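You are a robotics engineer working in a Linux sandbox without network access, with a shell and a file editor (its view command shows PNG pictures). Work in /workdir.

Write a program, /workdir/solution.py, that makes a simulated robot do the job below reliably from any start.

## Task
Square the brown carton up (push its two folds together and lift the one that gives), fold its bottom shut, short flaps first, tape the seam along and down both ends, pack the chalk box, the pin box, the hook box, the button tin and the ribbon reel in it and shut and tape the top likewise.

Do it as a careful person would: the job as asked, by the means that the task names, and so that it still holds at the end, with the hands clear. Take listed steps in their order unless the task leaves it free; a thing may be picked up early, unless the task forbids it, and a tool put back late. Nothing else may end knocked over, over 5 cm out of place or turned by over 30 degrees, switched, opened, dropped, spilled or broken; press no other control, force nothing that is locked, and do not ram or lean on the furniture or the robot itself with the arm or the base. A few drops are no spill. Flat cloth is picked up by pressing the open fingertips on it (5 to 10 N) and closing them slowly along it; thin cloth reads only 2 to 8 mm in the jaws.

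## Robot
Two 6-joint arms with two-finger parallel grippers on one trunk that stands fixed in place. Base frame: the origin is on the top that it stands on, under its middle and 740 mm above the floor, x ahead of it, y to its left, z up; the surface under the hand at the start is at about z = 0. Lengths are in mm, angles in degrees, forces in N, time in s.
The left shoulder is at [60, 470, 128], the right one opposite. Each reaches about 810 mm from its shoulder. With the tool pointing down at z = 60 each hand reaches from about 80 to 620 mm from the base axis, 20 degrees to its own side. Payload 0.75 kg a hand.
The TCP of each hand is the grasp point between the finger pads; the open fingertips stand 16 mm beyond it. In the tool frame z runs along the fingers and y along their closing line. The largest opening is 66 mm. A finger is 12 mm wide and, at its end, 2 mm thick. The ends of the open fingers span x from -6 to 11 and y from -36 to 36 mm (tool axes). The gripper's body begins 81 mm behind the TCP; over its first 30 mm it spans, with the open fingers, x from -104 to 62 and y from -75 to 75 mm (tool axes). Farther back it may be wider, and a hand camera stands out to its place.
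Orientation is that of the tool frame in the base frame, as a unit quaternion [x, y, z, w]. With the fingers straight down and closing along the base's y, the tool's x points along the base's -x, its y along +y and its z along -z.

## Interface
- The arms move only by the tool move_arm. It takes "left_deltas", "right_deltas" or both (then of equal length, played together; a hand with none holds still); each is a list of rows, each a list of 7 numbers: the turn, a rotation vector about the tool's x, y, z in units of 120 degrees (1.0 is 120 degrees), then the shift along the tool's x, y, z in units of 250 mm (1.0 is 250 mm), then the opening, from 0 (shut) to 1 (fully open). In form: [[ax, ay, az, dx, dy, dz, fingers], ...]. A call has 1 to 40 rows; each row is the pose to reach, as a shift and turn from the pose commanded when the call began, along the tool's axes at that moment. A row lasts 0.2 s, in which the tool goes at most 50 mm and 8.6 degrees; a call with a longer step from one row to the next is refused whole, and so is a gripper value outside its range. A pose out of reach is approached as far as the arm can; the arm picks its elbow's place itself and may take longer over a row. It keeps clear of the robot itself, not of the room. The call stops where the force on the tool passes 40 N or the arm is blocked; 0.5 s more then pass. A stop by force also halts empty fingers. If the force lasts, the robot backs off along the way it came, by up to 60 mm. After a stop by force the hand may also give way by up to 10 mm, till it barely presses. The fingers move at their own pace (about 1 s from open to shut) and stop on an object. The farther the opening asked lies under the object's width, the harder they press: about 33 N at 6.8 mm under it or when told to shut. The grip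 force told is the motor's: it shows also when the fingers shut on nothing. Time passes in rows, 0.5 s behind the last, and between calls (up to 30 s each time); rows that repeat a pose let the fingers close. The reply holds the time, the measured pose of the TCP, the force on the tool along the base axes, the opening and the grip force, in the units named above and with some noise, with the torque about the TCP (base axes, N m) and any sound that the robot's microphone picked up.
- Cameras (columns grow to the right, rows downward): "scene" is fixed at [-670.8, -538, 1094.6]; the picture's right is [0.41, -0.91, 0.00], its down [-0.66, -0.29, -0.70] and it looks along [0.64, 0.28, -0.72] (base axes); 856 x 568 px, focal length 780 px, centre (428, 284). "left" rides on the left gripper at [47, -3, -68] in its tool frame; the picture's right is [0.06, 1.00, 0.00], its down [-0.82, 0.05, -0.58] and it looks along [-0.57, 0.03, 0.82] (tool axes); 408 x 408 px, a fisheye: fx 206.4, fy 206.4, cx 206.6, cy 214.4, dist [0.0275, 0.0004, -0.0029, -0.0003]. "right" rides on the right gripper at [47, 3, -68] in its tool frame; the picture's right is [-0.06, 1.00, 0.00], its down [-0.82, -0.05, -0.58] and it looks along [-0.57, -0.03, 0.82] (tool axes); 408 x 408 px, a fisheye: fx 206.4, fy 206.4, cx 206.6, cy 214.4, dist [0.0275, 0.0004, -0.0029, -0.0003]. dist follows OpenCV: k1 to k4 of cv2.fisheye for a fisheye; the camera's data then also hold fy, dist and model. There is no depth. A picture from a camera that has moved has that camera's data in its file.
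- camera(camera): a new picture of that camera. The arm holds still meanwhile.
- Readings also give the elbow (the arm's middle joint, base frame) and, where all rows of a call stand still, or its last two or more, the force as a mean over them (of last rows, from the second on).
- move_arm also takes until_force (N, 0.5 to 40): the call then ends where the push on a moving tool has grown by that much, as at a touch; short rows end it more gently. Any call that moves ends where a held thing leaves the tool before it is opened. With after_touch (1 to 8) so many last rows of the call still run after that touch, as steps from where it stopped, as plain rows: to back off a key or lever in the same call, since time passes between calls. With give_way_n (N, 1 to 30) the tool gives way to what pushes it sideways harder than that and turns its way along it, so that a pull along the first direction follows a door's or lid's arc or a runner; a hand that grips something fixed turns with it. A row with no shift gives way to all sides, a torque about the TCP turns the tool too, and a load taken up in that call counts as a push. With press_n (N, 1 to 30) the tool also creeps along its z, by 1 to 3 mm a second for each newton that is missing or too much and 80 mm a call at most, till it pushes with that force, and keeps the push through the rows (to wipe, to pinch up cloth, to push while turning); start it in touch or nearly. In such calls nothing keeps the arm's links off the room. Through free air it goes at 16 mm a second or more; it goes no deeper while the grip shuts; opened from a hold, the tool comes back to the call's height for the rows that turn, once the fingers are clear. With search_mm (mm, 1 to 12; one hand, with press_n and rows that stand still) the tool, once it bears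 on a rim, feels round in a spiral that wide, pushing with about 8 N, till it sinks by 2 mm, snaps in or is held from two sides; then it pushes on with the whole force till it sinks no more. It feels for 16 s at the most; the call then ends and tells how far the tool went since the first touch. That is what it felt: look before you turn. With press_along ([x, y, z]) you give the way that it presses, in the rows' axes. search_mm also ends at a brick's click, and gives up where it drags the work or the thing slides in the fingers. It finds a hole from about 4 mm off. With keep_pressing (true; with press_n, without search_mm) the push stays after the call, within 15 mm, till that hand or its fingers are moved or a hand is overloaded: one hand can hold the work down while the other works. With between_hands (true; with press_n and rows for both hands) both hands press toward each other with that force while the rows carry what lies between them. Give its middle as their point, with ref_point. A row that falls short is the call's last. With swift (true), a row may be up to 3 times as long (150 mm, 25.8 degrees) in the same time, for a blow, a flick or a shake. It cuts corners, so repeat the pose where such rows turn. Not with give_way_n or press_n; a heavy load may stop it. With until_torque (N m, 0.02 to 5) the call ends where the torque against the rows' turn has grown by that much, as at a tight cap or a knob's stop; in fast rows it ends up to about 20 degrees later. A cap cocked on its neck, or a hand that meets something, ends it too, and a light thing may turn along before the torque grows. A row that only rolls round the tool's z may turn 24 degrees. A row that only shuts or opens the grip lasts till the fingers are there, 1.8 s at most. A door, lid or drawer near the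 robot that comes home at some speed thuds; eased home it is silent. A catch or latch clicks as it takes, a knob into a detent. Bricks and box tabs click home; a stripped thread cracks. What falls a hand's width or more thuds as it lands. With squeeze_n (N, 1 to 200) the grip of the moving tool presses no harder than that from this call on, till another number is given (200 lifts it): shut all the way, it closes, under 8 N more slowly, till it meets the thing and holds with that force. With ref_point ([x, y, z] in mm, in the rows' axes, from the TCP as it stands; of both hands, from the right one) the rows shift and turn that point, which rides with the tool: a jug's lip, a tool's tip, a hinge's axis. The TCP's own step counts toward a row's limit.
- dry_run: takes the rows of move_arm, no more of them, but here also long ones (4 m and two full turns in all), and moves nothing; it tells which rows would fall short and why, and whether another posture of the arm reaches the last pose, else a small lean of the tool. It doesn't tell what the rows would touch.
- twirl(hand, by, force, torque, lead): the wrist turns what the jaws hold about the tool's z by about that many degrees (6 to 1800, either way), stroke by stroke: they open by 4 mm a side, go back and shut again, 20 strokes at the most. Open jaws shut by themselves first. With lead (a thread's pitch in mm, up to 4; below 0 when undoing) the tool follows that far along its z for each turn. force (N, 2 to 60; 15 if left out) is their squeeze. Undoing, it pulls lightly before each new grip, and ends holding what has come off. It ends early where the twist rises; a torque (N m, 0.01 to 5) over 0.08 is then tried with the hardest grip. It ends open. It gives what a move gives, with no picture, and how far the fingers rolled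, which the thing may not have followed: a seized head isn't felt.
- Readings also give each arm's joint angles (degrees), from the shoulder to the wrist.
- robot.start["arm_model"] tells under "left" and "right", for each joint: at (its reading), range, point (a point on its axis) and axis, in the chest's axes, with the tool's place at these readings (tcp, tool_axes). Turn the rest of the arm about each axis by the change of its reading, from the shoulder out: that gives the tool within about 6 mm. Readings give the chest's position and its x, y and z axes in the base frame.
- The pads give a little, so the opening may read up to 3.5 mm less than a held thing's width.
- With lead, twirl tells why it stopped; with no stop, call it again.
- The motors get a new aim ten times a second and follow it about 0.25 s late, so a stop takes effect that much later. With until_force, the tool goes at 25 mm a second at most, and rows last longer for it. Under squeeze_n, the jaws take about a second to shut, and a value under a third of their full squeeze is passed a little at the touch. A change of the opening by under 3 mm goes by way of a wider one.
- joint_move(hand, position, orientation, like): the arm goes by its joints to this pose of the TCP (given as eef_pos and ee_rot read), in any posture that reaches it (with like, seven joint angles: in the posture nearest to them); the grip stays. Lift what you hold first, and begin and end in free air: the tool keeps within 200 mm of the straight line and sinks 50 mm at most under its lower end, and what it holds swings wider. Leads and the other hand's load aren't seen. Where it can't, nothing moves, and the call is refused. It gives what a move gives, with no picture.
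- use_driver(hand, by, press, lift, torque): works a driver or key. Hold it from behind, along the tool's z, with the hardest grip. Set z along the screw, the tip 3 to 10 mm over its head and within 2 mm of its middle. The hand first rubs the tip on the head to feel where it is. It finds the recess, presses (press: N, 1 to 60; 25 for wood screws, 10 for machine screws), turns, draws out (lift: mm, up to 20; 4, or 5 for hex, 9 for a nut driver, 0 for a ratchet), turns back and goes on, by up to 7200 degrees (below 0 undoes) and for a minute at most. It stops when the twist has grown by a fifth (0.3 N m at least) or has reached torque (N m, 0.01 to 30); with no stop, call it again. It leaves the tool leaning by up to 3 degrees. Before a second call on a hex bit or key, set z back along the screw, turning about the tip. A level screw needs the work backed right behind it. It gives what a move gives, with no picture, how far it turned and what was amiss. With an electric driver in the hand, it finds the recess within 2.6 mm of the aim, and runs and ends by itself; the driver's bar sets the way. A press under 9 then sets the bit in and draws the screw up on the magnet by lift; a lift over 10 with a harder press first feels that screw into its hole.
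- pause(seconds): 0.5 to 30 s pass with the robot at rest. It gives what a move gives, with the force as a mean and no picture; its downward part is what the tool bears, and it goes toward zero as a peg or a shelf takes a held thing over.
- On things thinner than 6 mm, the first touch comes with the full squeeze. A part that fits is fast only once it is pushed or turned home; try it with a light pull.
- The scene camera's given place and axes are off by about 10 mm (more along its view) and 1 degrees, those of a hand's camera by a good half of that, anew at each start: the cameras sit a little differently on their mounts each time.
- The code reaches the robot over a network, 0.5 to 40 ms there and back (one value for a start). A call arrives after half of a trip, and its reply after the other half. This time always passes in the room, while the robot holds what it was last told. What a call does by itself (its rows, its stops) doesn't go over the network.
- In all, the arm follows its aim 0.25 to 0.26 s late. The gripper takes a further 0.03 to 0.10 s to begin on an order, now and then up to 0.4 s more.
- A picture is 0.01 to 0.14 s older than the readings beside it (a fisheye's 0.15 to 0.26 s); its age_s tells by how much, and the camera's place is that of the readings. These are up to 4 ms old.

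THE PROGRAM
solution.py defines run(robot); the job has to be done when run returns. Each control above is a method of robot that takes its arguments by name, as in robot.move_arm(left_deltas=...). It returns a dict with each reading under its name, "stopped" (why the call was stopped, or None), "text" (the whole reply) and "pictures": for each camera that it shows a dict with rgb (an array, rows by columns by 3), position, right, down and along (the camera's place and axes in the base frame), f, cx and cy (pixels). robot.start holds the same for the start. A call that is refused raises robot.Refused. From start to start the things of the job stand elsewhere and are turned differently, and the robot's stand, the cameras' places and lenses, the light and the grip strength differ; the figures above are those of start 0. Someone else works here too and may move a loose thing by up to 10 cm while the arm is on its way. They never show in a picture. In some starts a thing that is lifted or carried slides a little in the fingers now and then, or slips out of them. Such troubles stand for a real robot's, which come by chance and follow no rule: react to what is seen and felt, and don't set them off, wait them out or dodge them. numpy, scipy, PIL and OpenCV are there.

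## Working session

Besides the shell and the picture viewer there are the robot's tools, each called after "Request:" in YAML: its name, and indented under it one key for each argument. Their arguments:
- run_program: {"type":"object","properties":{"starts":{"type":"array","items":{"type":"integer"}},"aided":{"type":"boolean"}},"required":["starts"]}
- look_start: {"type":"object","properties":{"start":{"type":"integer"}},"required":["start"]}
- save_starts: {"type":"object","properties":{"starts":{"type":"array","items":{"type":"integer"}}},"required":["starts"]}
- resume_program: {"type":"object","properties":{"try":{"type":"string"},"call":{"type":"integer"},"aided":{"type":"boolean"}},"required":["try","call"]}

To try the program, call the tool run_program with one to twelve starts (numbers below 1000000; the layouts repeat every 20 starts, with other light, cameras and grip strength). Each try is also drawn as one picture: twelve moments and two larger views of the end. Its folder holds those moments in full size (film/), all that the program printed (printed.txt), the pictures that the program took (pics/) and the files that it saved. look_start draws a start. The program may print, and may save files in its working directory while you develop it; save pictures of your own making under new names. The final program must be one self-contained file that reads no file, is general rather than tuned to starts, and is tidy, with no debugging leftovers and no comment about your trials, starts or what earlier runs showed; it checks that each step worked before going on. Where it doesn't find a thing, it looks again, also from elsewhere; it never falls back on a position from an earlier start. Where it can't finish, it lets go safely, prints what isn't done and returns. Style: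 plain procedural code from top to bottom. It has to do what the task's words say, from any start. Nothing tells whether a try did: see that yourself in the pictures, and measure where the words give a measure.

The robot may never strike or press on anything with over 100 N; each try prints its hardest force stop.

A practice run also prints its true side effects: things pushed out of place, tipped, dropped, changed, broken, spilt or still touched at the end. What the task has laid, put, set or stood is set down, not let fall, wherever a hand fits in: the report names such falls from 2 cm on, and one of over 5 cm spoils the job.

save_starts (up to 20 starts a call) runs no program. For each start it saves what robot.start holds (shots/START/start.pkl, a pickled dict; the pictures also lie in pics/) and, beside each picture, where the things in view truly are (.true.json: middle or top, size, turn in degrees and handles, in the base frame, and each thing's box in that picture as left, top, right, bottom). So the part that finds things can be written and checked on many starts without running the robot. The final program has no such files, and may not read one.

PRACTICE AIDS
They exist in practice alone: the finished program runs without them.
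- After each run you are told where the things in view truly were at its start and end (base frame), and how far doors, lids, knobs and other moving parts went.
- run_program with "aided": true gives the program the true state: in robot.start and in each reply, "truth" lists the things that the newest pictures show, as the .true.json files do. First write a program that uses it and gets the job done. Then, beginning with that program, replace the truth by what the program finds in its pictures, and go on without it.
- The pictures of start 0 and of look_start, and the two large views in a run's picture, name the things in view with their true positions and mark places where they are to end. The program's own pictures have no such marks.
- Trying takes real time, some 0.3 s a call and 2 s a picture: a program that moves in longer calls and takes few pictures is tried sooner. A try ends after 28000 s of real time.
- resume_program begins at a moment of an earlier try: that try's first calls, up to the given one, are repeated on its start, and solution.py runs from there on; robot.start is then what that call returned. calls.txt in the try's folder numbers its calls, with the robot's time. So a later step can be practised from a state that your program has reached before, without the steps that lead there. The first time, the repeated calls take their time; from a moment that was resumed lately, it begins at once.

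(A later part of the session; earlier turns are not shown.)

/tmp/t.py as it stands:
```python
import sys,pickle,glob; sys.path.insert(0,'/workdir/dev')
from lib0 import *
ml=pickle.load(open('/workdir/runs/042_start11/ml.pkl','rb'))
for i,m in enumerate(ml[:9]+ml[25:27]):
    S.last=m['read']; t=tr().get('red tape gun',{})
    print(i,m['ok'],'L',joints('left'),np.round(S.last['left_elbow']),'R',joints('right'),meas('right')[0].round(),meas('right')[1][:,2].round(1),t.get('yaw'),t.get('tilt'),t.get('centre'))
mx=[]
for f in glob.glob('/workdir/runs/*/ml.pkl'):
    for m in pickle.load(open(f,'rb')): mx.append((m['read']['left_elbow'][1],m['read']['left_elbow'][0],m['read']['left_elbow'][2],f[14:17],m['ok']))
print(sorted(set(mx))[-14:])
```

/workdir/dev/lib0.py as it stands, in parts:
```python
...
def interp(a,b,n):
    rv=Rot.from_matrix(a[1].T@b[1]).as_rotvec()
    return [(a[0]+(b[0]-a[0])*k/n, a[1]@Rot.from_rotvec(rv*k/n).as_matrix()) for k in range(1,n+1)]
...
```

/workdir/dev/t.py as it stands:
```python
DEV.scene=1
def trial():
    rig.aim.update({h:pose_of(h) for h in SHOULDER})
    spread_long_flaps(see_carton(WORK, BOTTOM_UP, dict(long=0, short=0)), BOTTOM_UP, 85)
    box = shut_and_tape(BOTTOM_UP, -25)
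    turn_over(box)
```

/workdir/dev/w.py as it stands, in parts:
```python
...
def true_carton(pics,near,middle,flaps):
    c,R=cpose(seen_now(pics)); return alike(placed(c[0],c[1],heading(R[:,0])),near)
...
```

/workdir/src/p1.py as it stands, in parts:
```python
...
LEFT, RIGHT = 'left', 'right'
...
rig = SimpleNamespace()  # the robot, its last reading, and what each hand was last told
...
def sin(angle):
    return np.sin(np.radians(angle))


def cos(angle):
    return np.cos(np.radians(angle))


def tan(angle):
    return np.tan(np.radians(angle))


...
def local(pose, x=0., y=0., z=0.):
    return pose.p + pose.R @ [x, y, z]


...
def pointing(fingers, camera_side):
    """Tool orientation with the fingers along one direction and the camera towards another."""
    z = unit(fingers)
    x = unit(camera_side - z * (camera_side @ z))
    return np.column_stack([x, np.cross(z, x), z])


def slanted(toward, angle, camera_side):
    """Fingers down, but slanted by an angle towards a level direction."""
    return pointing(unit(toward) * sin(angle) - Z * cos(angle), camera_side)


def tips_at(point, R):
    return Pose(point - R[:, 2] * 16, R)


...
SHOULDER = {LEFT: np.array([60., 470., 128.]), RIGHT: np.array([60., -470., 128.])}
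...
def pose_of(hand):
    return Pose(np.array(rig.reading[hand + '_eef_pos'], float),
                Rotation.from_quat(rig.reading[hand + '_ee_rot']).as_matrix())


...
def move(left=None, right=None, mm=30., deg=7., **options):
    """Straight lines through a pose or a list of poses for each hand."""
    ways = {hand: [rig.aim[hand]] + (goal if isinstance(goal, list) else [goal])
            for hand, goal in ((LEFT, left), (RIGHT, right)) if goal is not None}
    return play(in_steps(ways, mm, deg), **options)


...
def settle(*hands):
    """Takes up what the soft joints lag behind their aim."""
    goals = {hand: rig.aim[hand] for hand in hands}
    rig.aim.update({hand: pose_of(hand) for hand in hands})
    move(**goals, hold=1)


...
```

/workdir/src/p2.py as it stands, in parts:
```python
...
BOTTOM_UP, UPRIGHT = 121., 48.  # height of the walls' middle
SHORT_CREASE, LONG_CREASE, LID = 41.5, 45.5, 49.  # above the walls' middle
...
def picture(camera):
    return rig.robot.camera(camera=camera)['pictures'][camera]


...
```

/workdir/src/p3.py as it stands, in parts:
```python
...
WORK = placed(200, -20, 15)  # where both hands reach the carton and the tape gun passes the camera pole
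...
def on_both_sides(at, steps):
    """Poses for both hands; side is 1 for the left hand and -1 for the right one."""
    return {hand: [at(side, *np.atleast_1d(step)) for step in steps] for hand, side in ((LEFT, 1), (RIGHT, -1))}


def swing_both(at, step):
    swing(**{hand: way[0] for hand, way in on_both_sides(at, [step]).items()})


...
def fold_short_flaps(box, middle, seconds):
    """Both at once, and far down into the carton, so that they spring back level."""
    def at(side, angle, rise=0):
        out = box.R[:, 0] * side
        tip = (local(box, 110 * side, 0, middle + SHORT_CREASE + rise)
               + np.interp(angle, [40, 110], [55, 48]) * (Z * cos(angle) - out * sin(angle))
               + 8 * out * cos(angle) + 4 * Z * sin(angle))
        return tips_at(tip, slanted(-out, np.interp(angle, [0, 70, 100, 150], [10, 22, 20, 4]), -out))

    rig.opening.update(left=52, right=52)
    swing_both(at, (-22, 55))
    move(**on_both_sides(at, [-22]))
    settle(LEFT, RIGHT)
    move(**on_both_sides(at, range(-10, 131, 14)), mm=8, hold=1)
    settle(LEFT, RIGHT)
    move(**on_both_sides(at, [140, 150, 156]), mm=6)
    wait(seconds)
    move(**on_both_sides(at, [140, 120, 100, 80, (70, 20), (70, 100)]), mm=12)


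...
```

```bash
cd /workdir; cat dev/chk.py; cat dev/c1.py; cat dev/f1.py dev/e16.py dev/f2.py; cat dev/mk.sh dev/l.sh dev/q.py
```

```text
"""kinematic stand-in with obstacle clearances. use: import chk; g=chk.load(); chk.start(g); call steps; chk.report()"""
import sys,pickle,numpy as np,runpy
sys.path.insert(0,'/workdir/dev')
from col import handpts,box,Rot,rot,unit,ik,LO,HI,shoulder,L3
from lay import truth
from scipy.spatial import cKDTree
LEAF=[(np.array(t['centre'][:2]),t['yaw']) for t in (truth(s)['carton leaflet'] for s in range(20))]
def leaf(P,which=(7,15,6,8,0)):
    P=P[(P[:,0]>250)&(P[:,1]<0)&(P[:,2]<320)]
    best=99
    if not len(P): return best
    for s in which:
        c,yaw=LEAF[s]; R=rot([0,0,1],yaw)[:2,:2]; q=(P[:,:2]-c)@R; z=P[:,2]
        d=np.stack([np.abs(q[:,0])-210,(np.abs(q[:,1])-96.5+0.364*z)*0.94,z-265],1)
        best=min(best,(np.linalg.norm(np.maximum(d,0),axis=1)+np.minimum(d.max(1),0)).min())
    return best
def seg(P,a,b):
    t=np.clip((P-a)@(b-a)/((b-a)@(b-a)),0,1); return np.linalg.norm(P-a-t[:,None]*(b-a),axis=1)
def pole(P):
    return min((seg(P,np.array([8,18,85.]),np.array([-150,18,570.]))-23).min(),np.hypot(np.maximum(r-48,0),np.maximum(P[:,2]-90,0)).min())
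K=np.arange(0,6.28,0.8)
def tube(a,b,r):
    d=unit(b-a); e=unit(np.cross(d,[0.3,0.5,0.8])); f=np.cross(d,e)
    return (np.linspace(a,b,16)[:,None]+r*(np.outer(np.cos(K),e)+np.outer(np.sin(K),f))).reshape(-1,3)
def disc(c,r,z0,z1): return np.array([[c[0]+r*np.cos(k),c[1]+r*np.sin(k),z] for k in np.arange(0,6.28,0.2) for z in np.linspace(z0,z1,5)])
GUN=np.vstack([box((-60,70),(-12,12),(-12,12)),disc((131,26.5),53,-25,25),disc((236,-34),11.5,-27,27),box((70,225),(-30,0),(-29,29))])
import functools
hp=functools.cache(handpts)
class Fake:
    class Refused(Exception): pass
    def __init__(s):
        D=np.diag([-1.,1,-1]); s.p={'left':(np.array([395.,470,225]),D),'right':(np.array([299.,-453,230]),D)}; s.g={'left':66,'right':66}
        s.force={'left':[0,0,0],'right':[0,0,0]}; s.extra={}; s.label=''; s.W={}; s.rows=0; s.calls=0; s.q={}; s.start=s.rep(); s.obst={}; s.fine=2
    def rep(s,stopped=None):
        r=dict(stopped=stopped,text='',time_s=s.rows*0.2+s.calls*0.5,pictures={c:{'rgb':np.zeros((9,9,3),np.uint8)} for c in('scene','left','right')})
        for h,(p,R) in s.p.items():
            q=ik(h,p,R); q=np.zeros(6) if q is None else q
            r.update({h+'_eef_pos':list(p),h+'_ee_rot':list(Rot.from_matrix(R).as_quat()),h+'_width':s.g[h],h+'_contact_force':s.force[h],h+'_mean force':s.force[h],h+'_joint angles':list(q[:2])+[0]+list(q[2:])})
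        return r
    def camera(s,camera): return s.rep()
    def pause(s,seconds): s.rows+=seconds*5; return s.rep()
    def note(s,k,v,h):
        w=s.W.setdefault(s.label,{})
        if v<w.get(k,(999,))[0]: w[k]=(v,h[0],s.calls,np.round(s.p[h][0]).astype(int).tolist())
    def check(s,moved):
        A={}
        for h,(p,R) in s.p.items():
            H=hp(round(s.g[h]))
            if h in s.extra: H=np.vstack([H,s.extra[h]])
            H=p+H@R.T; q=ik(h,p,R); sg=-1 if h=='left' else 1
            span=np.linalg.norm(p-R[:,2]*L3-shoulder(h)); A[h]=H
            if h in moved: s.note('reach',600-span,h)
            if q is None: continue
            e=shoulder(h)+rot([0,0,1],sg*q[0])@rot([0,1,0],q[1])@[60,0,300]; A[h]=np.vstack([H,tube(e,p-R[:,2]*L3,32)])
            if h not in moved: continue
            m=np.minimum(q-LO,HI-q); s.note('q%d'%(1,2,4,5,6,7)[m.argmin()],m.min(),h); s.note('sing',q[4],h)
            if h in s.q and np.abs(q-s.q[h]).max()>60: s.note('JUMP',-np.abs(q-s.q[h]).max(),h)
            s.q[h]=q
            if h=='left': s.note('wall',80-300*np.sin(np.radians(-q[1]))*np.sin(np.radians(q[0])),h)
            s.note('pole',pole(A[h]),h); s.note('leaf',leaf(A[h]),h)
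            b=shoulder(h); s.note('self',min(seg(H,b*[1,1,0],b).min()-70,seg(H,b,e).min()-40),h)
            for k,f in s.obst.items(): s.note(k,f(H,h),h)
        s.note('hh',cKDTree(A['left']).query(A['right'],distance_upper_bound=40)[0].min(),moved[0])
    def move_arm(s,**k):
        s.calls+=1; p0=dict(s.p); moved=[h for h in s.p if h+'_deltas' in k]; n=len(k[moved[0]+'_deltas']); assert n<=40
        if 'until_force' in k: n=max(1,int(n*0.6))
        for i in range(n):
            s.rows+=1
            for h in moved:
                r=np.array(k[h+'_deltas'][i]); p,R=p0[h]; new=(p+R@r[3:6]*250,R@Rot.from_rotvec(np.radians(r[:3]*120)).as_matrix())
                assert np.linalg.norm(new[0]-s.p[h][0])<50 and np.degrees(Rot.from_matrix(new[1].T@s.p[h][1]).magnitude())<8.6,(s.label,h,i)
                s.p[h]=new; s.g[h]=r[6]*66
            if i%s.fine==0 or i==n-1: s.check(moved)
        return s.rep('as much as was asked' if 'until_force' in k else None)
LIM=dict(reach=12,wall=15,pole=20,leaf=15,self=15,hh=22,sing=15)
def report(f,full=False):
    for l,w in f.W.items():
        print(l,'; '.join(f"{k} {v[0]:.0f}"+(f" {v[1]}#{v[2]}{v[3]}" if full else v[1]) for k,v in w.items() if v[0]<LIM.get(k,10)))
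    f.W={}
def load(*files):
    g={}; exec(compile(''.join(open('/workdir/'+f).read() for f in files),'prog','exec'),g); return g
import sys; sys.path.insert(0,'/workdir/dev')
import chk,numpy as np,inspect
from lay import truth,R2
def setup(s,**over):
    g=chk.load('src/p1.py','src/p2.py','src/p3.py'); g.update(over); f=chk.Fake(); f.force={'left':[0,0,14],'right':[0,0,12]}; g['connect'](f); Pose=g['Pose']; placed=g['placed']; Z=g['Z']
    f.dry_run=lambda **k:{'text':''}
    T=truth(s); W=type('W',(),{})()
    if 'trimmings board' in T: b=T['trimmings board']; W.board=placed(*b['centre'][:2],b['yaw'])
    else:
        yaw=T['chalk box']['yaw']; P=np.array([T[n]['centre'][:2] for n in g['ITEMS']])@R2(yaw); W.board=placed(*(R2(yaw)@((P.max(0)+P.min(0))/2)),yaw)
    W.rel={n:Pose(W.board.R.T@(np.array(T[n]['centre'][:2]+[12])-W.board.p),W.board.R.T@g['turn'](Z,T[n]['yaw'])) for n in g['ITEMS']}
    t=T['brown carton inside']; W.sleeve=placed(*(np.array(t['top'][:2])+R2(t['yaw'])@[0,40]),t['yaw']); W.angle=2
    t=T.get('red tape gun',dict(handles=[[60,-680]],yaw=0)); W.gun=placed(*t['handles'][0][:2],t['yaw'])
    g['fit_board']=lambda p,near:(W.board,{n:Pose(W.board.p+W.board.R@r.p,W.board.R@r.R) for n,r in W.rel.items()})
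    g['fit_item']=lambda p,n,near:near
    def fs(p,near,angle): return (near,89) if angle>50 else (W.sleeve,2)
    g['fit_sleeve']=fs; g['fit_carton']=lambda p,near,m,fl:near; g['fit_gun']=lambda p,near:W.gun; g['fit_grip']=lambda p,b,m,grip:grip
    def wrap(name,after=None,before=None):
        fn=g[name]
        def w(*a,**k):
            old=f.label; f.label=name+(':'+a[0] if name in('pick','place') else '')+('^' if getattr(W,'top',0) and 'p' != name[0] else '')
            if before: before(*a)
            r=fn(*a,**k); f.label=old
            if after: after(*a)
            return r
        g[name]=w
    def dragged(hand,spot,way,*_):
        if hand=='left': W.board=way[-1]; W.slides=getattr(W,'slides',0)+1
        elif spot[2]>30: W.gun=way[-1]
        else: W.sleeve=way[-1]
    wrap('slide',dragged); wrap('drag',lambda w,f_:setattr(W,'sleeve',g['SQUARING']) if len(w)==2 else 0); wrap('pick',lambda n,*a:W.rel.pop(n))
    ah=np.array([0.588,0,0.809]); Rg=np.column_stack([ah,[0,-1,0],np.cross(ah,[0,-1,0])])
    wrap('take_gun',lambda:f.extra.update(right=(chk.GUN-[50,0,0])@Rg.T)); wrap('put_gun',lambda *a:f.extra.clear())
    wrap('turn_over',lambda *a:setattr(W,'top',1))
    def sq(u,st,force):
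        g['move'](right=g['shifted'](g['rig'].aim['right'],-u*32))
    g['squeeze_folds']=sq
    for n in 'see_board see_sleeve see_carton see_gun open_sleeve overbend push_past_pole stand_on_top fold_short_flaps spread_long_flaps fold_long_flaps hold_long_flaps tape_seam clear_carton place'.split(): wrap(n)
    return g,f,W
if __name__=='__main__':
    g,f,W=setup(int(sys.argv[1]))
    try: g['run'](f)
    finally: chk.report(f,True); print(f.calls,f.rep()['time_s'],W.slides)
up=lambda q,d:(q[0]+Z*d,q[1])
def shorts(hs):
    c,a,b=sframe(); S.grip['left']=S.grip['right']=0.8
    def Q(s,th,r=55):
        o=a*s
        return tipat(c+o*110+Z*hs+r*(Z*cos(th)-o*sin(th))+8*(o*cos(th)+Z*sin(th)*0.5),tilted(-o,np.interp(th,[0,80],[10,25]),-o))
    jboth(up(Q(-1,-22),45),up(Q(1,-22),45)); both(Q(-1,-22),Q(1,-22)); settle('left','right')
    for th in (0,20,45,70,90,105):
        L=np.linspace(th-10,th,2)
        ways([Q(-1,t) for t in L],[Q(1,t) for t in L],mm=8,hold=1); print(fr('left'),fr('right')); cs(str(th))
    ways([Q(-1,t) for t in(70,45,20)]+[up(Q(-1,0),40)],[Q(1,t) for t in(70,45,20)]+[up(Q(1,0),40)],mm=15); look(); cs('rel')
    c,a,b=sframe(); S.grip['left']=S.grip['right']=0
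    def Q(s,th,r=52):
        o=a*s; tau=np.interp(th,[90,140],[20,10])
        z=unit(-Z-o*np.tan(rad(tau))+s*b*np.tan(rad(22)))
        return tipat(c+o*110+Z*hs+s*b*28+r*(Z*cos(th)-o*sin(th))+4*(o*cos(th)+Z*sin(th)),frame(z,-s*b))
    jboth(up(Q(-1,35),50),up(Q(1,35),50)); both(Q(-1,35),Q(1,35)); settle('left','right')
    for th in (70,90,110,130,145):
        L=np.linspace(th-15,th,2)
        ways([Q(-1,t) for t in L],[Q(1,t) for t in L],mm=8,hold=1); print(fr('left'),fr('right')); cs(str(th))
    S.last=S.robot.pause(seconds=2)
    ways([Q(-1,120),up(Q(-1,100),10),up(Q(-1,90),120)],[Q(1,120),up(Q(1,100),10),up(Q(1,90),120)],mm=15); look(); cs('rel')
def longs(hs):
    c,a,b=sframe(); S.grip['left']=S.grip['right']=1
    def Q(s,th,r=55):
        o=b*s
        return tipat(c+o*75+Z*(hs+4)+r*(Z*cos(th)-o*sin(th))+5*(o*cos(th)+Z*sin(th)),tilted(-o,45,o))
    both(up((S.cmd['left'][0]+b*90,S.cmd['left'][1]),10),up((S.cmd['right'][0]-b*90,S.cmd['right'][1]),10))
    jboth(up(Q(1,-25),60),up(Q(-1,-25),60)); both(Q(1,-25),Q(-1,-25)); settle('left','right')
    for th in (0,20,45,70,90,98):
        L=np.linspace(th-8,th,2)
        ways([Q(1,t) for t in L],[Q(-1,t) for t in L],mm=8,hold=1); print(fr('left'),fr('right')); cs(str(th))
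    S.last=S.robot.pause(seconds=2)
    ways([Q(1,t) for t in(70,45,20)]+[up(Q(1,0),50)],[Q(-1,t) for t in(70,45,20)]+[up(Q(-1,0),50)],mm=15); look(); cs('rel')
def run(robot):
    init(robot); look(); hs=162
    c,a,b=sframe(); S.grip['left']=S.grip['right']=0
    def Q(s,th,r=50):
        o=a*s; tau=np.interp(th,[90,150],[20,4])
        z=unit(-Z-o*np.tan(rad(tau))+s*b*np.tan(rad(24)))
        return tipat(c+o*110+Z*hs+s*b*30+r*(Z*cos(th)-o*sin(th))+3*(o*cos(th)+Z*sin(th)),frame(z,-s*b))
    jboth(up(Q(-1,35),50),up(Q(1,35),50)); both(Q(-1,35),Q(1,35)); settle('left','right')
    for hold in (1,10,30):
        L=range(70,131,15)
        ways([Q(-1,t) for t in L],[Q(1,t) for t in L],mm=8,hold=1); cs('130')
        if hold==1: settle('left','right'); cs('130s')
        for th in (140,150,160):
            both(Q(-1,th),Q(1,th),mm=8,hold=1); print(fr('left'),fr('right')); cs(str(th))
        S.last=S.robot.pause(seconds=hold)
        ways([Q(-1,135),Q(-1,110),up(Q(-1,70),20)],[Q(1,135),Q(1,110),up(Q(1,70),20)],mm=15); cs('rel'); S.last=S.robot.pause(seconds=5); cs('rel5')
    done()
def longs(hs,c1,yaw1):
    c,a,b=sframe(); S.grip['left']=S.grip['right']=0.85
    yaw0=np.degrees(np.arctan2(a[1],a[0]))
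    def Q(s,th,k=1,r=55):
        R=rot(Z,yaw0+(yaw1-yaw0)*k); o=R[:,1]*s
        return tipat(c+(c1-c)*k+R[:,0]*10+o*75+Z*(hs+4)+r*(Z*cos(th)-o*sin(th))+8*(o*cos(th)+Z*sin(th)),tilted(-o,45,o))
    both(up((S.cmd['left'][0]+b*90,S.cmd['left'][1]),10),up((S.cmd['right'][0]-b*90,S.cmd['right'][1]),10))
    jboth(up(Q(1,-25,0),60),up(Q(-1,-25,0),60)); both(Q(1,-25,0),Q(-1,-25,0)); settle('left','right')
    for th,k in ((0,0),(30,0),(35,0.5),(40,1),(70,1),(90,1),(100,1),(110,1)):
        both(Q(1,th,k),Q(-1,th,k),mm=8,deg=3,hold=1); print(fr('left'),fr('right'),end=''); cs(str(th))
    S.last=S.robot.pause(seconds=8)
    play({'left':way('left',[Q(1,t) for t in(80,60,35)]+[up(Q(1,0),25)],15)}); cs('rel')
    c,a,b=sframe()
    out=-a*cos(25)+b*sin(25); e=a*sin(25)+b*cos(25); R=tilted(-out,30,out); S.grip['left']=0.75
    def H(th,dz=0,r=52): return tipat(c-a*68+b*75+Z*(hs+4+dz)+r*(Z*cos(th)-b*sin(th))+8*(b*cos(th)+Z*sin(th))-e*26,R)
    go('left',S.cmd['left'][0]+b*40-a*40+Z*20); go('left',*up(H(25),20)); settle('left')
    for th,dz in ((45,0),(70,0),(90,0),(90,-10),(90,-20)):
        go('left',*H(th,dz),mm=8,hold=1); print(fr('left'),end=''); cs(str(th))
    go('right',S.cmd['right'][0]+Z*60-b*60); go('right',S.cmd['right'][0]+Z*60-b*100); look(); print(fr('left'),end=''); cs('held')
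def gunpose():
    t=tr().get('red tape gun'); return t and {k:v for k,v in t.items() if k not in('name','size','box')}
#!/bin/bash
# usage: dev/mk.sh [trial file]
cd /workdir; cat src/p1.py src/p2.py src/p3.py dev/w.py $1 > solution.py; python3 -m py_compile solution.py && echo built
#!/bin/bash
# l.sh run first last [width]
awk -v a=$2 -v b=$3 '($1>=a && $1<=b) || ($1==">>" && p){print} {if($1!=">>")p=($1>=a&&$1<=b)}' runs/$1/log.txt | sed 's/STOP stopped in row.*hand): the force on the tool/STOP/; s/ yaw / y/; s/\.0 / /g' | grep -v ' cam ' | cut -c1-${4:-170}
import pickle,sys,numpy as np
# usage: q.py run first last names...
C=pickle.load(open(f'runs/{sys.argv[1]}/calls.pkl','rb')); a,b=int(sys.argv[2]),int(sys.argv[3])
for c in C:
    if a<=c['n']<=b:
        T={t['name']:t for t in c['read']['truth']}
        print(c['n'],c['label'].split('/')[-1],' | '.join(f"{n}: {[round(v) for v in t.get('centre',t.get('top'))]} y{t.get('yaw')} t{t.get('tilt')}" for k in sys.argv[4:] for n,t in T.items() if n.endswith(k)))
```

View /workdir/start0/pics/000_scene.png

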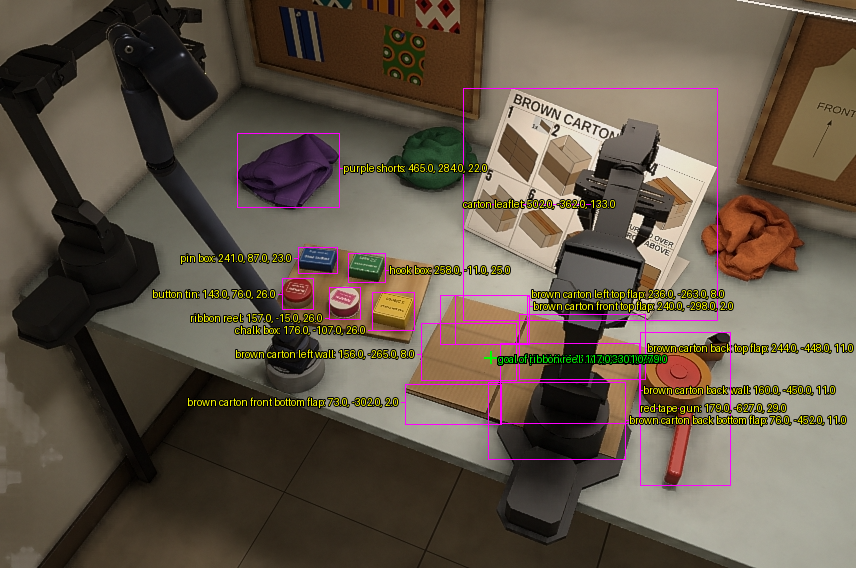

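```bash
cd /workdir; ls runs/049_start7; dev/l.sh 049_start7 104 125 200; ls runs/049_start7/*.py 2>/dev/null && grep -n -A22 "^def fold_short" runs/049_start7/solution.py
```

```text
calls.pkl
calls.txt
film
film.png
log.txt
pics
pics.pkl
printed.txt
solution.py
104 stand_on_top t167 r 201,-99,226 e 0,1,6 F 0,0,1 w2 | c 207,-24,124 y14 v 1,-1,-100 lW=90  
105 stand_on_top t169 r 201,-99,225 e 0,1,5 F 0,-2,0 w41 | c 207,-24,122 y14 v 0,0,-100 lW=89  
106 stand_on_top t170 r 201,-99,288 e 1,1,-2 F 0,-1,-1 w41 | c 207,-24,122 y14 v 0,0,-100 lW=89  
>> 97-107 stand_on_top t170 c 207,-24,122 y14 v 0,0,-100 lW=89
108 see_carton t174 l 239,104,325 e 0,4,-6 F -1,1,-1 w65 | r 189,-142,331 e 0,3,0 F 1,3,2 w66 | c 207,-24,122 y14 v 0,0,-100 lW=89  
111 fold_short_flaps t176 l 340,18,276 e -2,1,-7 F -4,3,-2 w0 | r 72,-65,282 e 1,0,-1 F 0,-2,-2 w0 | c 207,-24,122 y14 v 0,0,-100 lW=89  
112 fold_short_flaps t177 l 343,17,211 e 1,0,-17 F 4,-4,1 w0 | r 72,-61,233 e 1,4,5 F 1,0,1 w0 | c 207,-24,122 y14 v 0,0,-100 lW=89  
113 fold_short_flaps t178 l 342,18,226 e -1,1,-2 F 3,-3,0 w0 | r 70,-65,224 e -1,0,-4 F 1,1,0 w0 | c 207,-24,122 y14 v 0,0,-100 lW=89  
114 fold_short_flaps t183 l 311,-19,208 e 30,10,60 F 1,2,0 w0 | r 113,-10,187 e -18,8,39 F -2,-2,0 w0 | in 230,-9,161 y173 bB=-18 lB=60 lW=102 rB=10 STOP passed 
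>>                                                ~~~~~^^
runs/049_start7/solution.py
582:def fold_short_flaps(box, middle, seconds):
583-    """Both at once, and far down into the carton, so that they spring back level."""
584-    def at(side, angle, place):
585-        out, own = place.R[:, 0] * side, place.R[:, 1] * side
586-        radius = np.interp(angle, [20, 90], [58, 50])
587-        aside = np.interp(angle, [15, 60], [0, 30])
588-        tip = (place.p + out * 110 + Z * (middle + SHORT_CREASE) - own * aside
589-               + radius * (Z * cos(angle) - out * sin(angle)) + 4 * (out * cos(angle) + Z * sin(angle)))
590-        return tips_at(tip, pointing(-Z - out * tan(np.interp(angle, [0, 60, 90, 150], [14, 20, 20, 4])) - own * tan(24), own))
591-
592-    def both(angles, place, rise=0):
593-        return {hand: [shifted(at(side, angle, place), Z * rise) for angle in angles]
594-                for hand, side in ((LEFT, 1), (RIGHT, -1))}
595-
596-    rig.opening.update(left=0, right=0)
597-    swing(**{hand: way[0] for hand, way in both([-25], box, 55).items()})
598-    move(**both([-25], box))
599-    settle(LEFT, RIGHT)
600-    move(**both(range(-10, 131, 14), box), mm=8, hold=1)
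601-    settle(LEFT, RIGHT)
602-    move(**both([140, 150, 156], box), mm=6)
603-    wait(seconds)
604-    move(**both([140, 120, 100, 80], box), mm=12)
```

```bash
cd /workdir; python3 - <<'E'
s=open('src/p3.py').read()
old=s[s.index("        return tips_at(tip, slanted(-out, np.interp(angle, [0, 70, 100, 150], [10, 22, 20, 4]), -out))"):s.index("    swing_both(at, (-22, 55))")]
new='''        own, slant = box.R[:, 1] * side, np.interp(angle, [0, 70, 100, 150], [12, 22, 20, 4])
        return tips_at(tip, pointing(-Z - out * tan(slant) - own * tan(24), own))

    rig.opening.update(left=0, right=0)
'''
s=s.replace(old,new)
open('src/p3.py','w').write(s)
E
python3 dev/c1.py 0; dev/mk.sh dev/t.py
```

```text
see_board 
drag leaf 5 l#9[262, -61, 15]; hh 15 l#45[147, -93, 32]
see_sleeve q6 9 r#88[69, -211, 370]
 
open_sleeve 
overbend q6 10 r#81[92, -173, 254]
push_past_pole 
stand_on_top q6 4 r#89[-66, -173, 220]
see_carton 
spread_long_flaps 
fold_short_flaps 
fold_long_flaps wall 13 l#117[165, 149, 263]
hold_long_flaps 
see_gun 
take_gun 
tape_seam reach 3 r#138[304, 8, 365]; hh 10 l#140[116, -40, 193]
put_gun 
turn_over wall 13 l#172[173, 101, 199]; leaf -3 r#169[235, -103, 190]
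see_carton^ 
spread_long_flaps^ 
see_board^ 
pick:chalk box wall 8 l#185[203, 189, 129]
place:chalk box wall 7 l#193[190, 190, 108]
drag^ 
pick:button tin 
place:button tin reach 11 l#234[189, 0, 86]
pick:hook box 
place:hook box 
pick:ribbon reel 
place:ribbon reel 
pick:pin box wall 0 l#277[243, 252, 149]
place:pin box wall 1 l#285[244, 229, 170]
fold_short_flaps^ 
fold_long_flaps^ wall 13 l#304[165, 149, 219]
hold_long_flaps^ pole 18 l#311[116, -40, 95]
see_gun^ 
take_gun^ 
tape_seam^ pole 9 r#332[-15, -78, 182]; leaf 11 r#326[352, 21, 235]; hh 10 l#328[116, -40, 120]
clear_carton^ 
378 799.0 3
built
```

Request:
resume_program:
  try: "049_start7"
  call: 107
  aided: true

```text
start 7: the program ran to its end; ended at 204 s after 20 calls; force stops 1, the hardest at 44 N; side effects: pk goods was pushed out of place; carton left bottom is still touched; carton right bottom is still touched; picture: runs/050_start7/film.png
truly, at the start (base frame, mm): brown carton middle [68.0, -226.0, 2.0], turned -111.0 degrees; chalk box middle [256.0, 164.0, 26.0], turned -105.0 degrees; brown carton inside top [31.0, -212.0, 79.0], turned -111.0 degrees; pin box middle [125.0, 6.0, 23.0], turned -98.0 degrees; hook box middle [144.0, 104.0, 25.0], turned -102.0 degrees; button tin middle [220.0, -18.0, 26.0], turned -101.0 degrees; ribbon reel middle [240.0, 72.0, 26.0], turned -111.0 degrees; carton leaflet middle [402.0, -312.0, 133.0], turned -85.0 degrees; trimmings board middle [191.0, 83.0, 6.0], turned -101.0 degrees; brown carton left top flap middle [156.0, -221.0, 8.0], turned to 0.0 degrees (shut 90.0, open 0.0); brown carton left wall middle [81.0, -193.0, 8.0], turned to 2.0 degrees (shut 90.0, open 0.0); brown carton front top flap middle [147.0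, -255.0, 2.0], turned to 0.0 degrees (shut 90.0, open 0.0); green t-shirt middle [583.0, 54.0, 29.0]; brown carton left bottom flap middle [6.0, -165.0, 8.0], turned to 0.0 degrees (shut 90.0, open 0.0); brown carton back top flap middle [94.0, -395.0, 11.0], turned to 0.0 degrees (shut 90.0, open 0.0); brown carton front bottom flap middle [-10.0, -196.0, 2.0], turned to 0.0 degrees (shut 90.0, open 0.0)
truly, at the end (base frame, mm): brown carton middle [267.0, 74.0, 121.0], turned -166.0 degrees; chalk box middle [218.0, 385.0, 26.0], turned -99.0 degrees; brown carton inside top [285.0, 0.0, 161.0], turned -166.0 degrees; pin box middle [104.0, 215.0, 23.0], turned -92.0 degrees; hook box middle [112.0, 315.0, 25.0], turned -96.0 degrees; button tin middle [200.0, 200.0, 26.0], turned -95.0 degrees; ribbon reel middle [211.0, 291.0, 26.0], turned -105.0 degrees; brown carton right bottom flap middle [187.0, -24.0, 201.0], turned to 8.3 degrees (shut 90.0, open 0.0); brown carton right wall middle [182.0, -26.0, 121.0], turned to 93.8 degrees (shut 90.0, open 0.0); brown carton back wall middle [313.0, -72.0, 121.0], turned to 86.2 degrees (shut 90.0, open 0.0); brown carton left bottom flap middle [370.0, 18.0, 186.0], turned to 53.4 degrees (shut 90.0, open 0.0); brown carton back bottom flap middle [319.0, -94.0, 198.0], turned to -36.1 degrees (shut 90.0, open 0.0); brown carton left wall middle [399.0, 28.0, 121.0], turned to 93.8 degrees (shut 90.0, open 0.0); brown carton front bottom flap middle [262.0, 94.0, 200.0], turned to -31.6 degrees (shut 90.0, open 0.0); brown carton right top flap middle [182.0, -26.0, 42.0], turned to -0.1 degrees (shut 90.0, open 0.0); brown carton back top flap middle [313.0, -72.0, 38.0], turned to 0.0 degrees (shut 90.0, open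 0.0)
truly, parts that move: brown carton left top flap turns from 90 (shut) to 0 (open) degrees: 0 at the start, -0.5 to 0 on the way, -0.4 at the end; brown carton left wall turns from 90 (shut) to 0 (open) degrees: 2 at the start, 2 to 135 on the way, 93.8 at the end; brown carton front top flap turns from 90 (shut) to 0 (open) degrees: 0 at the start, 0 to 1.6 on the way, 0.3 at the end; brown carton left bottom flap turns from 90 (shut) to 0 (open) degrees: 0 at the start, -0.7 to 53.4 on the way, 53.4 at the end; brown carton back top flap turns from 90 (shut) to 0 (open) degrees: 0 at the start, -0.4 to 1.1 on the way, 0 at the end; brown carton front bottom flap turns from 90 (shut) to 0 (open) degrees: 0 at the start, -60.8 to 0.1 on the way, -31.6 at the end; brown carton back wall turns from 90 (shut) to 0 (open) degrees: 178 at the start, 45 to 178 on the way, 86.2 at the end; brown carton back bottom flap turns from 90 (shut) to 0 (open) degrees: 0 at the start, -68.6 to 0 on the way, -36.1 at the end
4-12 spread_long_flaps t190 c 236,-30,122 yaw 12 v 0,0,-100 bB=-36 fB=-32 lW=86
  !20 fold_short_flaps stopped in row 2 (right hand): the force on the tool passed its limit at 44 N (the readings are from after the stop); the commanded pose is now the measured one 
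                      ~~~~~^^
  File "solution.py", line 1043, in trial
    box = shut_and_tape(BOTTOM_UP, -25)
  File "solution.py", line 763, in shut_and_tape
    fold_short_flaps(box, middle, 12)
    ~~~~~~~~~~~~~~~~^^^^^^^^^^^^^^^^^
  File "solution.py", line 1021, in w
    try: r=fn(*a,**k)
           ~~^^^^^^^^
  File "solution.py", line 625, in fold_short_flaps
    settle(LEFT, RIGHT)
    ~~~~~~^^^^^^^^^^^^^
  File "solution.py", line 242, in settle
    move(**goals, hold=1)
    ~~~~^^^^^^^^^^^^^^^^^
  File "solution.py", line 207, in move
    return play(in_steps(ways, mm, deg), **options)
  File "solution.py", line 188, in play
    raise Trouble('the arm was stopped: ' + stopped)
<run_path>.Trouble: the arm was stopped: stopped in row 2 (right hand): the force on the tool passed its limit at 44 N (the readings are from after the stop); the commanded pose is now the measured one
```

```bash
cd /workdir; dev/l.sh 050_start7 1 25 220; ls runs/050_start7/film runs/050_start7/pics
```

```text
1 see_carton t173 l 239,104,332 e 0,4,1 F -1,2,-2 w66 | r 190,-142,330 e 1,4,-2 F 1,2,1 w66 | c 239,-24,122 y14 v 0,0,-100 lW=87  
4 spread_long_flaps t177 l 217,63,287 e -1,2,1 F -2,4,-1 w66 | r 259,-105,285 e -1,3,-1 F -2,-1,-2 w66 | c 239,-23,122 y14 v 0,0,-100 lW=87  
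5 spread_long_flaps t178 l 218,60,265 e 0,0,-1 F 1,-3,1 w66 | r 260,-103,264 e 0,5,-2 F 2,2,1 w66 | c 239,-23,122 y14 v 0,0,-100 lW=87  
6 spread_long_flaps t179 l 218,60,262 e 0,-1,-4 F 1,-3,2 w66 | r 259,-107,263 e 0,1,-3 F 2,3,2 w66 | c 239,-23,122 y14 v 0,0,-100 lW=87  
7 spread_long_flaps t180 l 219,60,218 e 1,-1,-3 F 2,-4,0 w66 | r 260,-108,217 e 1,0,-4 F 2,4,2 w66 | c 239,-23,122 y14 v 0,0,-100 lW=87  
8 spread_long_flaps t181 l 218,61,220 e -1,0,-1 F 1,-4,1 w66 | r 260,-108,220 e 1,-1,-1 F 2,3,1 w66 | c 239,-23,122 y14 v 0,0,-100 lW=87  
9 spread_long_flaps t185 l 199,122,196 e -3,-3,13 F -1,-2,9 w66 | r 267,-166,196 e -8,6,13 F -4,1,9 w66 | c 234,-30,121 y12 v 0,0,-100 bB=-68 fB=-60 lW=86  
10 spread_long_flaps t187 l 199,122,196 e -3,-3,12 F 0,-3,7 w66 | r 267,-166,196 e -8,6,13 F -2,2,8 w66 | c 234,-30,121 y12 v 0,0,-100 bB=-69 fB=-61 lW=86  
11 spread_long_flaps t190 l 209,99,304 e -1,5,4 F -1,3,-2 w65 | r 266,-146,306 e -2,-5,6 F 0,-2,-2 w66 | c 236,-30,122 y12 v 0,0,-100 bB=-36 fB=-32 lW=86  
>> 4-12 spread_long_flaps t190 c 236,-30,122 y12 v 0,0,-100 bB=-36 fB=-32 lW=86
13 see_carton t194 l 240,102,333 e 1,2,2 F 3,-2,2 w65 | r 189,-148,334 e 0,-3,3 F 2,3,2 w66 | c 236,-30,122 y12 v 0,0,-100 bB=-36 fB=-32 lW=86  
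16 fold_short_flaps t196 l 370,8,290 e -3,1,9 F -4,3,-3 w0 | r 98,-72,286 e -1,-6,4 F 1,-3,-2 w0 | c 236,-30,122 y13 v 0,0,-100 bB=-36 fB=-32 lW=86  
17 fold_short_flaps t197 l 372,6,220 e 0,0,-7 F 5,-6,1 w0 | r 98,-67,236 e -1,-2,9 F 0,1,1 w0 | c 236,-30,122 y13 v 0,0,-100 bB=-36 fB=-32 lW=86  
18 fold_short_flaps t198 l 373,7,228 e 1,0,1 F 2,-3,0 w0 | r 99,-66,224 e 0,0,-3 F 0,-2,0 w0 | c 236,-30,122 y13 v 0,0,-100 bB=-36 fB=-32 lW=86  
19 fold_short_flaps t203 l 302,-12,158 e -2,-4,9 F 2,-4,4 w0 | r 172,-44,175 e 4,7,26 F -1,-3,24 w0 | c 290,1,121 y15 v 0,1,-100 bB=-36 fB=-32 lB=50 lW=94 rB=8  
20 fold_short_flaps t204 l 301,-10,153 e -2,-1,4 F 0,1,0 w0 | r 172,-44,175 e 4,6,26 F -1,-2,5 w0 | c 291,1,121 y15 v 0,0,-100 bB=-36 fB=-32 lB=53 lW=94 rB=8 STOP passed  
>>                       ~~~~~^^
runs/050_start7/film:
00_0s.png
01_17s.png
02_28s.png
03_43s.png
04_59s.png
05_71s.png
06_88s.png
07_100s.png
08_144s.png
09_170s.png
10_190s.png
11_204s.png

runs/050_start7/pics:
131_scene.json
131_scene.png
133_left.json
133_left.png
134_right.json
134_right.png
145_scene.json
145_scene.png
147_left.json
147_left.png
148_right.json
148_right.png
```

View /workdir/runs/050_start7/film.png

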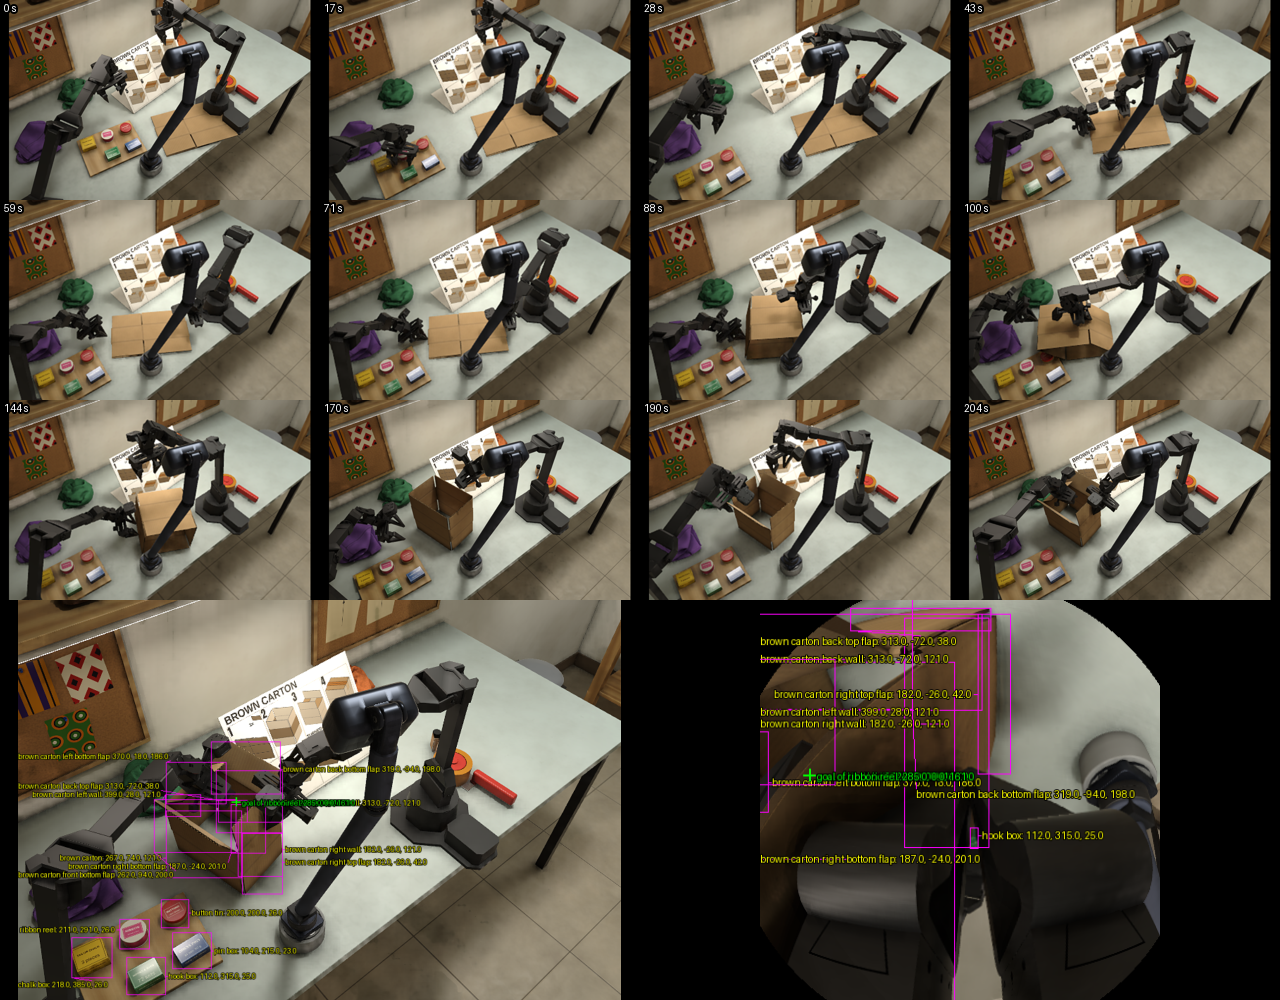

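```bash
cd /workdir; sed -n '118,128p' runs/050_start7/calls.txt | cut -c1-100; cat > dev/t.py <<'E'
def trial():
    rig.aim.update({h:pose_of(h) for h in SHOULDER})
    box=true_carton([picture('scene')],WORK,0,0); middle=BOTTOM_UP
    def at(side, angle, rise=0):
        out = box.R[:, 0] * side
        tip = (local(box, 110 * side, 0, middle + SHORT_CREASE + rise)
               + np.interp(angle, [40, 110], [55, 48]) * (Z * cos(angle) - out * sin(angle))
               + 8 * out * cos(angle) + 4 * Z * sin(angle))
        own, slant = box.R[:, 1] * side, np.interp(angle, [0, 70, 100, 150], [12, 22, 20, 4])
        return tips_at(tip, pointing(-Z - out * tan(slant) - own * tan(24), own))
    rig.opening.update(left=0, right=0)
    swing_both(at, (-22, 55))
    move(**on_both_sides(at, [-22]))
    settle(LEFT, RIGHT)
    for a in range(-10,91,10):
        move(**on_both_sides(at, [a]), mm=8, hold=1)
        if a in(0,40): picture('scene'); picture(LEFT); picture(RIGHT)
E
dev/mk.sh dev/t.py
```

```text
118 189.8 s move_arm
119 189.8 s camera
120 194.2 s move_arm
121 194.2 s camera
122 194.2 s camera
123 196.0 s move_arm
124 196.9 s move_arm
125 197.9 s move_arm
126 203.0 s move_arm
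127 204.1 s move_arm
built
```

Request:
resume_program:
  try: "050_start7"
  call: 122
  aided: true

```text
start 7: the program ran to its end; ended at 211 s after 21 calls; force stops 0; side effects: pk goods was pushed out of place; carton right is still touched; carton right bottom is still touched; carton left bottom is still touched; picture: runs/051_start7/film.png
truly, at the start (base frame, mm): brown carton middle [68.0, -226.0, 2.0], turned -111.0 degrees; chalk box middle [256.0, 164.0, 26.0], turned -105.0 degrees; brown carton inside top [31.0, -212.0, 79.0], turned -111.0 degrees; pin box middle [125.0, 6.0, 23.0], turned -98.0 degrees; hook box middle [144.0, 104.0, 25.0], turned -102.0 degrees; button tin middle [220.0, -18.0, 26.0], turned -101.0 degrees; ribbon reel middle [240.0, 72.0, 26.0], turned -111.0 degrees; carton leaflet middle [402.0, -312.0, 133.0], turned -85.0 degrees; trimmings board middle [191.0, 83.0, 6.0], turned -101.0 degrees; brown carton left top flap middle [156.0, -221.0, 8.0], turned to 0.0 degrees (shut 90.0, open 0.0); brown carton left wall middle [81.0, -193.0, 8.0], turned to 2.0 degrees (shut 90.0, open 0.0); brown carton front top flap middle [147.0, -255.0, 2.0], turned to 0.0 degrees (shut 90.0, open 0.0); green t-shirt middle [583.0, 54.0, 29.0]; brown carton left bottom flap middle [6.0, -165.0, 8.0], turned to 0.0 degrees (shut 90.0, open 0.0); brown carton back top flap middle [94.0, -395.0, 11.0], turned to 0.0 degrees (shut 90.0, open 0.0); brown carton front bottom flap middle [-10.0, -196.0, 2.0], turned to 0.0 degrees (shut 90.0, open 0.0)
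truly, at the end (base frame, mm): brown carton middle [263.0, 79.0, 121.0], turned -168.0 degrees; chalk box middle [218.0, 385.0, 26.0], turned -99.0 degrees; brown carton inside top [279.0, 4.0, 161.0], turned -168.0 degrees; pin box middle [104.0, 215.0, 23.0], turned -92.0 degrees; hook box middle [112.0, 315.0, 25.0], turned -96.0 degrees; button tin middle [200.0, 200.0, 26.0], turned -95.0 degrees; ribbon reel middle [211.0, 291.0, 26.0], turned -105.0 degrees; brown carton right bottom flap middle [181.0, -16.0, 201.0], turned to 4.0 degrees (shut 90.0, open 0.0); brown carton right wall middle [178.0, -17.0, 121.0], turned to 96.3 degrees (shut 90.0, open 0.0); brown carton back bottom flap middle [317.0, -89.0, 198.0], turned to -37.3 degrees (shut 90.0, open 0.0); brown carton back wall middle [312.0, -66.0, 121.0], turned to 83.7 degrees (shut 90.0, open 0.0); brown carton left bottom flap middle [377.0, 23.0, 195.0], turned to 33.5 degrees (shut 90.0, open 0.0); brown carton front bottom flap middle [259.0, 99.0, 200.0], turned to -31.5 degrees (shut 90.0, open 0.0); brown carton left wall middle [397.0, 30.0, 121.0], turned to 96.3 degrees (shut 90.0, open 0.0); brown carton right top flap middle [178.0, -17.0, 42.0], turned to -0.1 degrees (shut 90.0, open 0.0); brown carton back top flap middle [312.0, -67.0, 38.0], turned to -0.4 degrees (shut 90.0, open 0.0)
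truly, parts that move: brown carton left top flap turns from 90 (shut) to 0 (open) degrees: 0 at the start, -0.4 to 0 on the way, -0.4 at the end; brown carton left wall turns from 90 (shut) to 0 (open) degrees: 2 at the start, 2 to 105.9 on the way, 96.3 at the end; brown carton front top flap turns from 90 (shut) to 0 (open) degrees: 0 at the start, 0 to 1.5 on the way, 0.6 at the end; brown carton left bottom flap turns from 90 (shut) to 0 (open) degrees: 0 at the start, -0.7 to 61.6 on the way, 33.5 at the end; brown carton back top flap turns from 90 (shut) to 0 (open) degrees: 0 at the start, -0.4 to 1.1 on the way, -0.4 at the end; brown carton front bottom flap turns from 90 (shut) to 0 (open) degrees: 0 at the start, -60.5 to 0 on the way, -31.5 at the end; brown carton back bottom flap turns from 90 (shut) to 0 (open) degrees: -0.5 at the start, -70.5 to -0.5 on the way, -37.3 at the end; brown carton right bottom flap turns from 90 (shut) to 0 (open) degrees: 0 at the start, 0 to 16.3 on the way, 4 at the end
```

```bash
cd /workdir; dev/l.sh 051_start7 1 45 220
```

```text
2  t196 l 369,8,286 e -3,1,5 F -3,5,-2 w0 | r 96,-67,283 e -3,-3,2 F 0,-3,-2 w0 | c 236,-28,122 y13 v 0,0,-100 bB=-38 fB=-32 lW=86  
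3  t197 l 372,6,219 e 0,-1,-7 F 5,-6,2 w0 | r 96,-64,233 e -3,0,7 F 0,0,1 w0 | c 236,-28,122 y13 v 0,0,-100 bB=-38 fB=-32 lW=86  
4  t198 l 372,7,224 e -1,-1,-3 F 3,-2,0 w0 | r 99,-65,226 e 0,0,-1 F 0,0,0 w0 | c 236,-28,122 y13 v 0,0,-100 bB=-38 fB=-32 lW=86  
5  t199 l 362,6,230 e 1,0,0 F 5,-4,2 w0 | r 109,-64,226 e -1,-2,-5 F 0,-2,-2 w0 | c 238,-28,122 y13 v 0,0,-100 bB=-38 fB=-32 lW=86  
6  t200 l 357,6,231 e 5,3,0 F 6,-5,2 w0 | r 116,-62,226 e -2,-1,-5 F -2,-4,-2 w0 | c 241,-26,122 y14 v 0,0,-100 bB=-38 fB=-32 lB=4 lW=88 rB=3  
10  t202 l 352,7,231 e 9,6,0 F 5,-4,2 w0 | r 124,-60,227 e -4,-1,-5 F -2,-3,0 w0 | c 240,-25,122 y16 v 0,0,-100 bB=-37 fB=-32 lB=7 lW=92 rB=7  
11  t203 l 347,7,230 e 13,8,0 F 7,-4,2 w0 | r 128,-57,226 e -9,-1,-4 F -4,-4,1 w0 | c 242,-24,122 y16 v 0,0,-100 bB=-37 fB=-32 lB=12 lW=94 rB=9  
12  t204 l 344,8,229 e 18,10,3 F 8,-3,2 w0 | r 132,-54,224 e -14,0,-2 F -5,-3,2 w0 | c 242,-21,122 y16 v 0,0,-100 bB=-37 fB=-32 lB=17 lW=95 rB=14  
13  t205 l 338,7,225 e 20,11,4 F 9,-3,3 w0 | r 138,-50,223 e -15,3,2 F -5,-2,5 w0 | c 247,-18,121 y18 v 0,0,-100 bB=-37 fB=-32 lB=30 lW=99 rB=16  
17  t206 l 332,5,218 e 21,11,3 F 7,-2,2 w0 | r 145,-48,215 e -15,4,0 F -5,-2,4 w0 | in 236,-16,161 y-166 bB=-37 fB=-32 lB=46 lW=104 rB=15  
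18  t207 l 320,1,211 e 14,8,5 F 7,-2,3 w0 | r 153,-47,207 e -12,3,0 F -4,-2,4 w0 | in 242,-10,161 y-168 bB=-37 fB=-32 lB=62 lW=106 rB=11  
19  t208 l 300,-8,206 e -2,0,8 F 2,-2,1 w0 | r 170,-49,197 e 1,0,0 F -1,0,3 w0 | c 285,4,122 y14 v 0,1,-100 bB=-37 fB=-32 lB=29 lW=96 rB=4  
20  t210 l 300,-8,192 e 1,0,3 F 4,-3,2 w0 | r 172,-48,188 e 0,0,-1 F 0,0,1 w0 | c 287,6,122 y14 v 0,1,-100 bB=-37 fB=-32 lB=29 lW=96 rB=4  
21  t211 l 297,-9,183 e -1,0,3 F 3,-5,3 w0 | r 173,-47,184 e 0,1,4 F 0,-2,7 w0 | c 288,7,121 y14 v 0,1,-100 bB=-37 fB=-32 lB=34 lW=96 rB=4  
```

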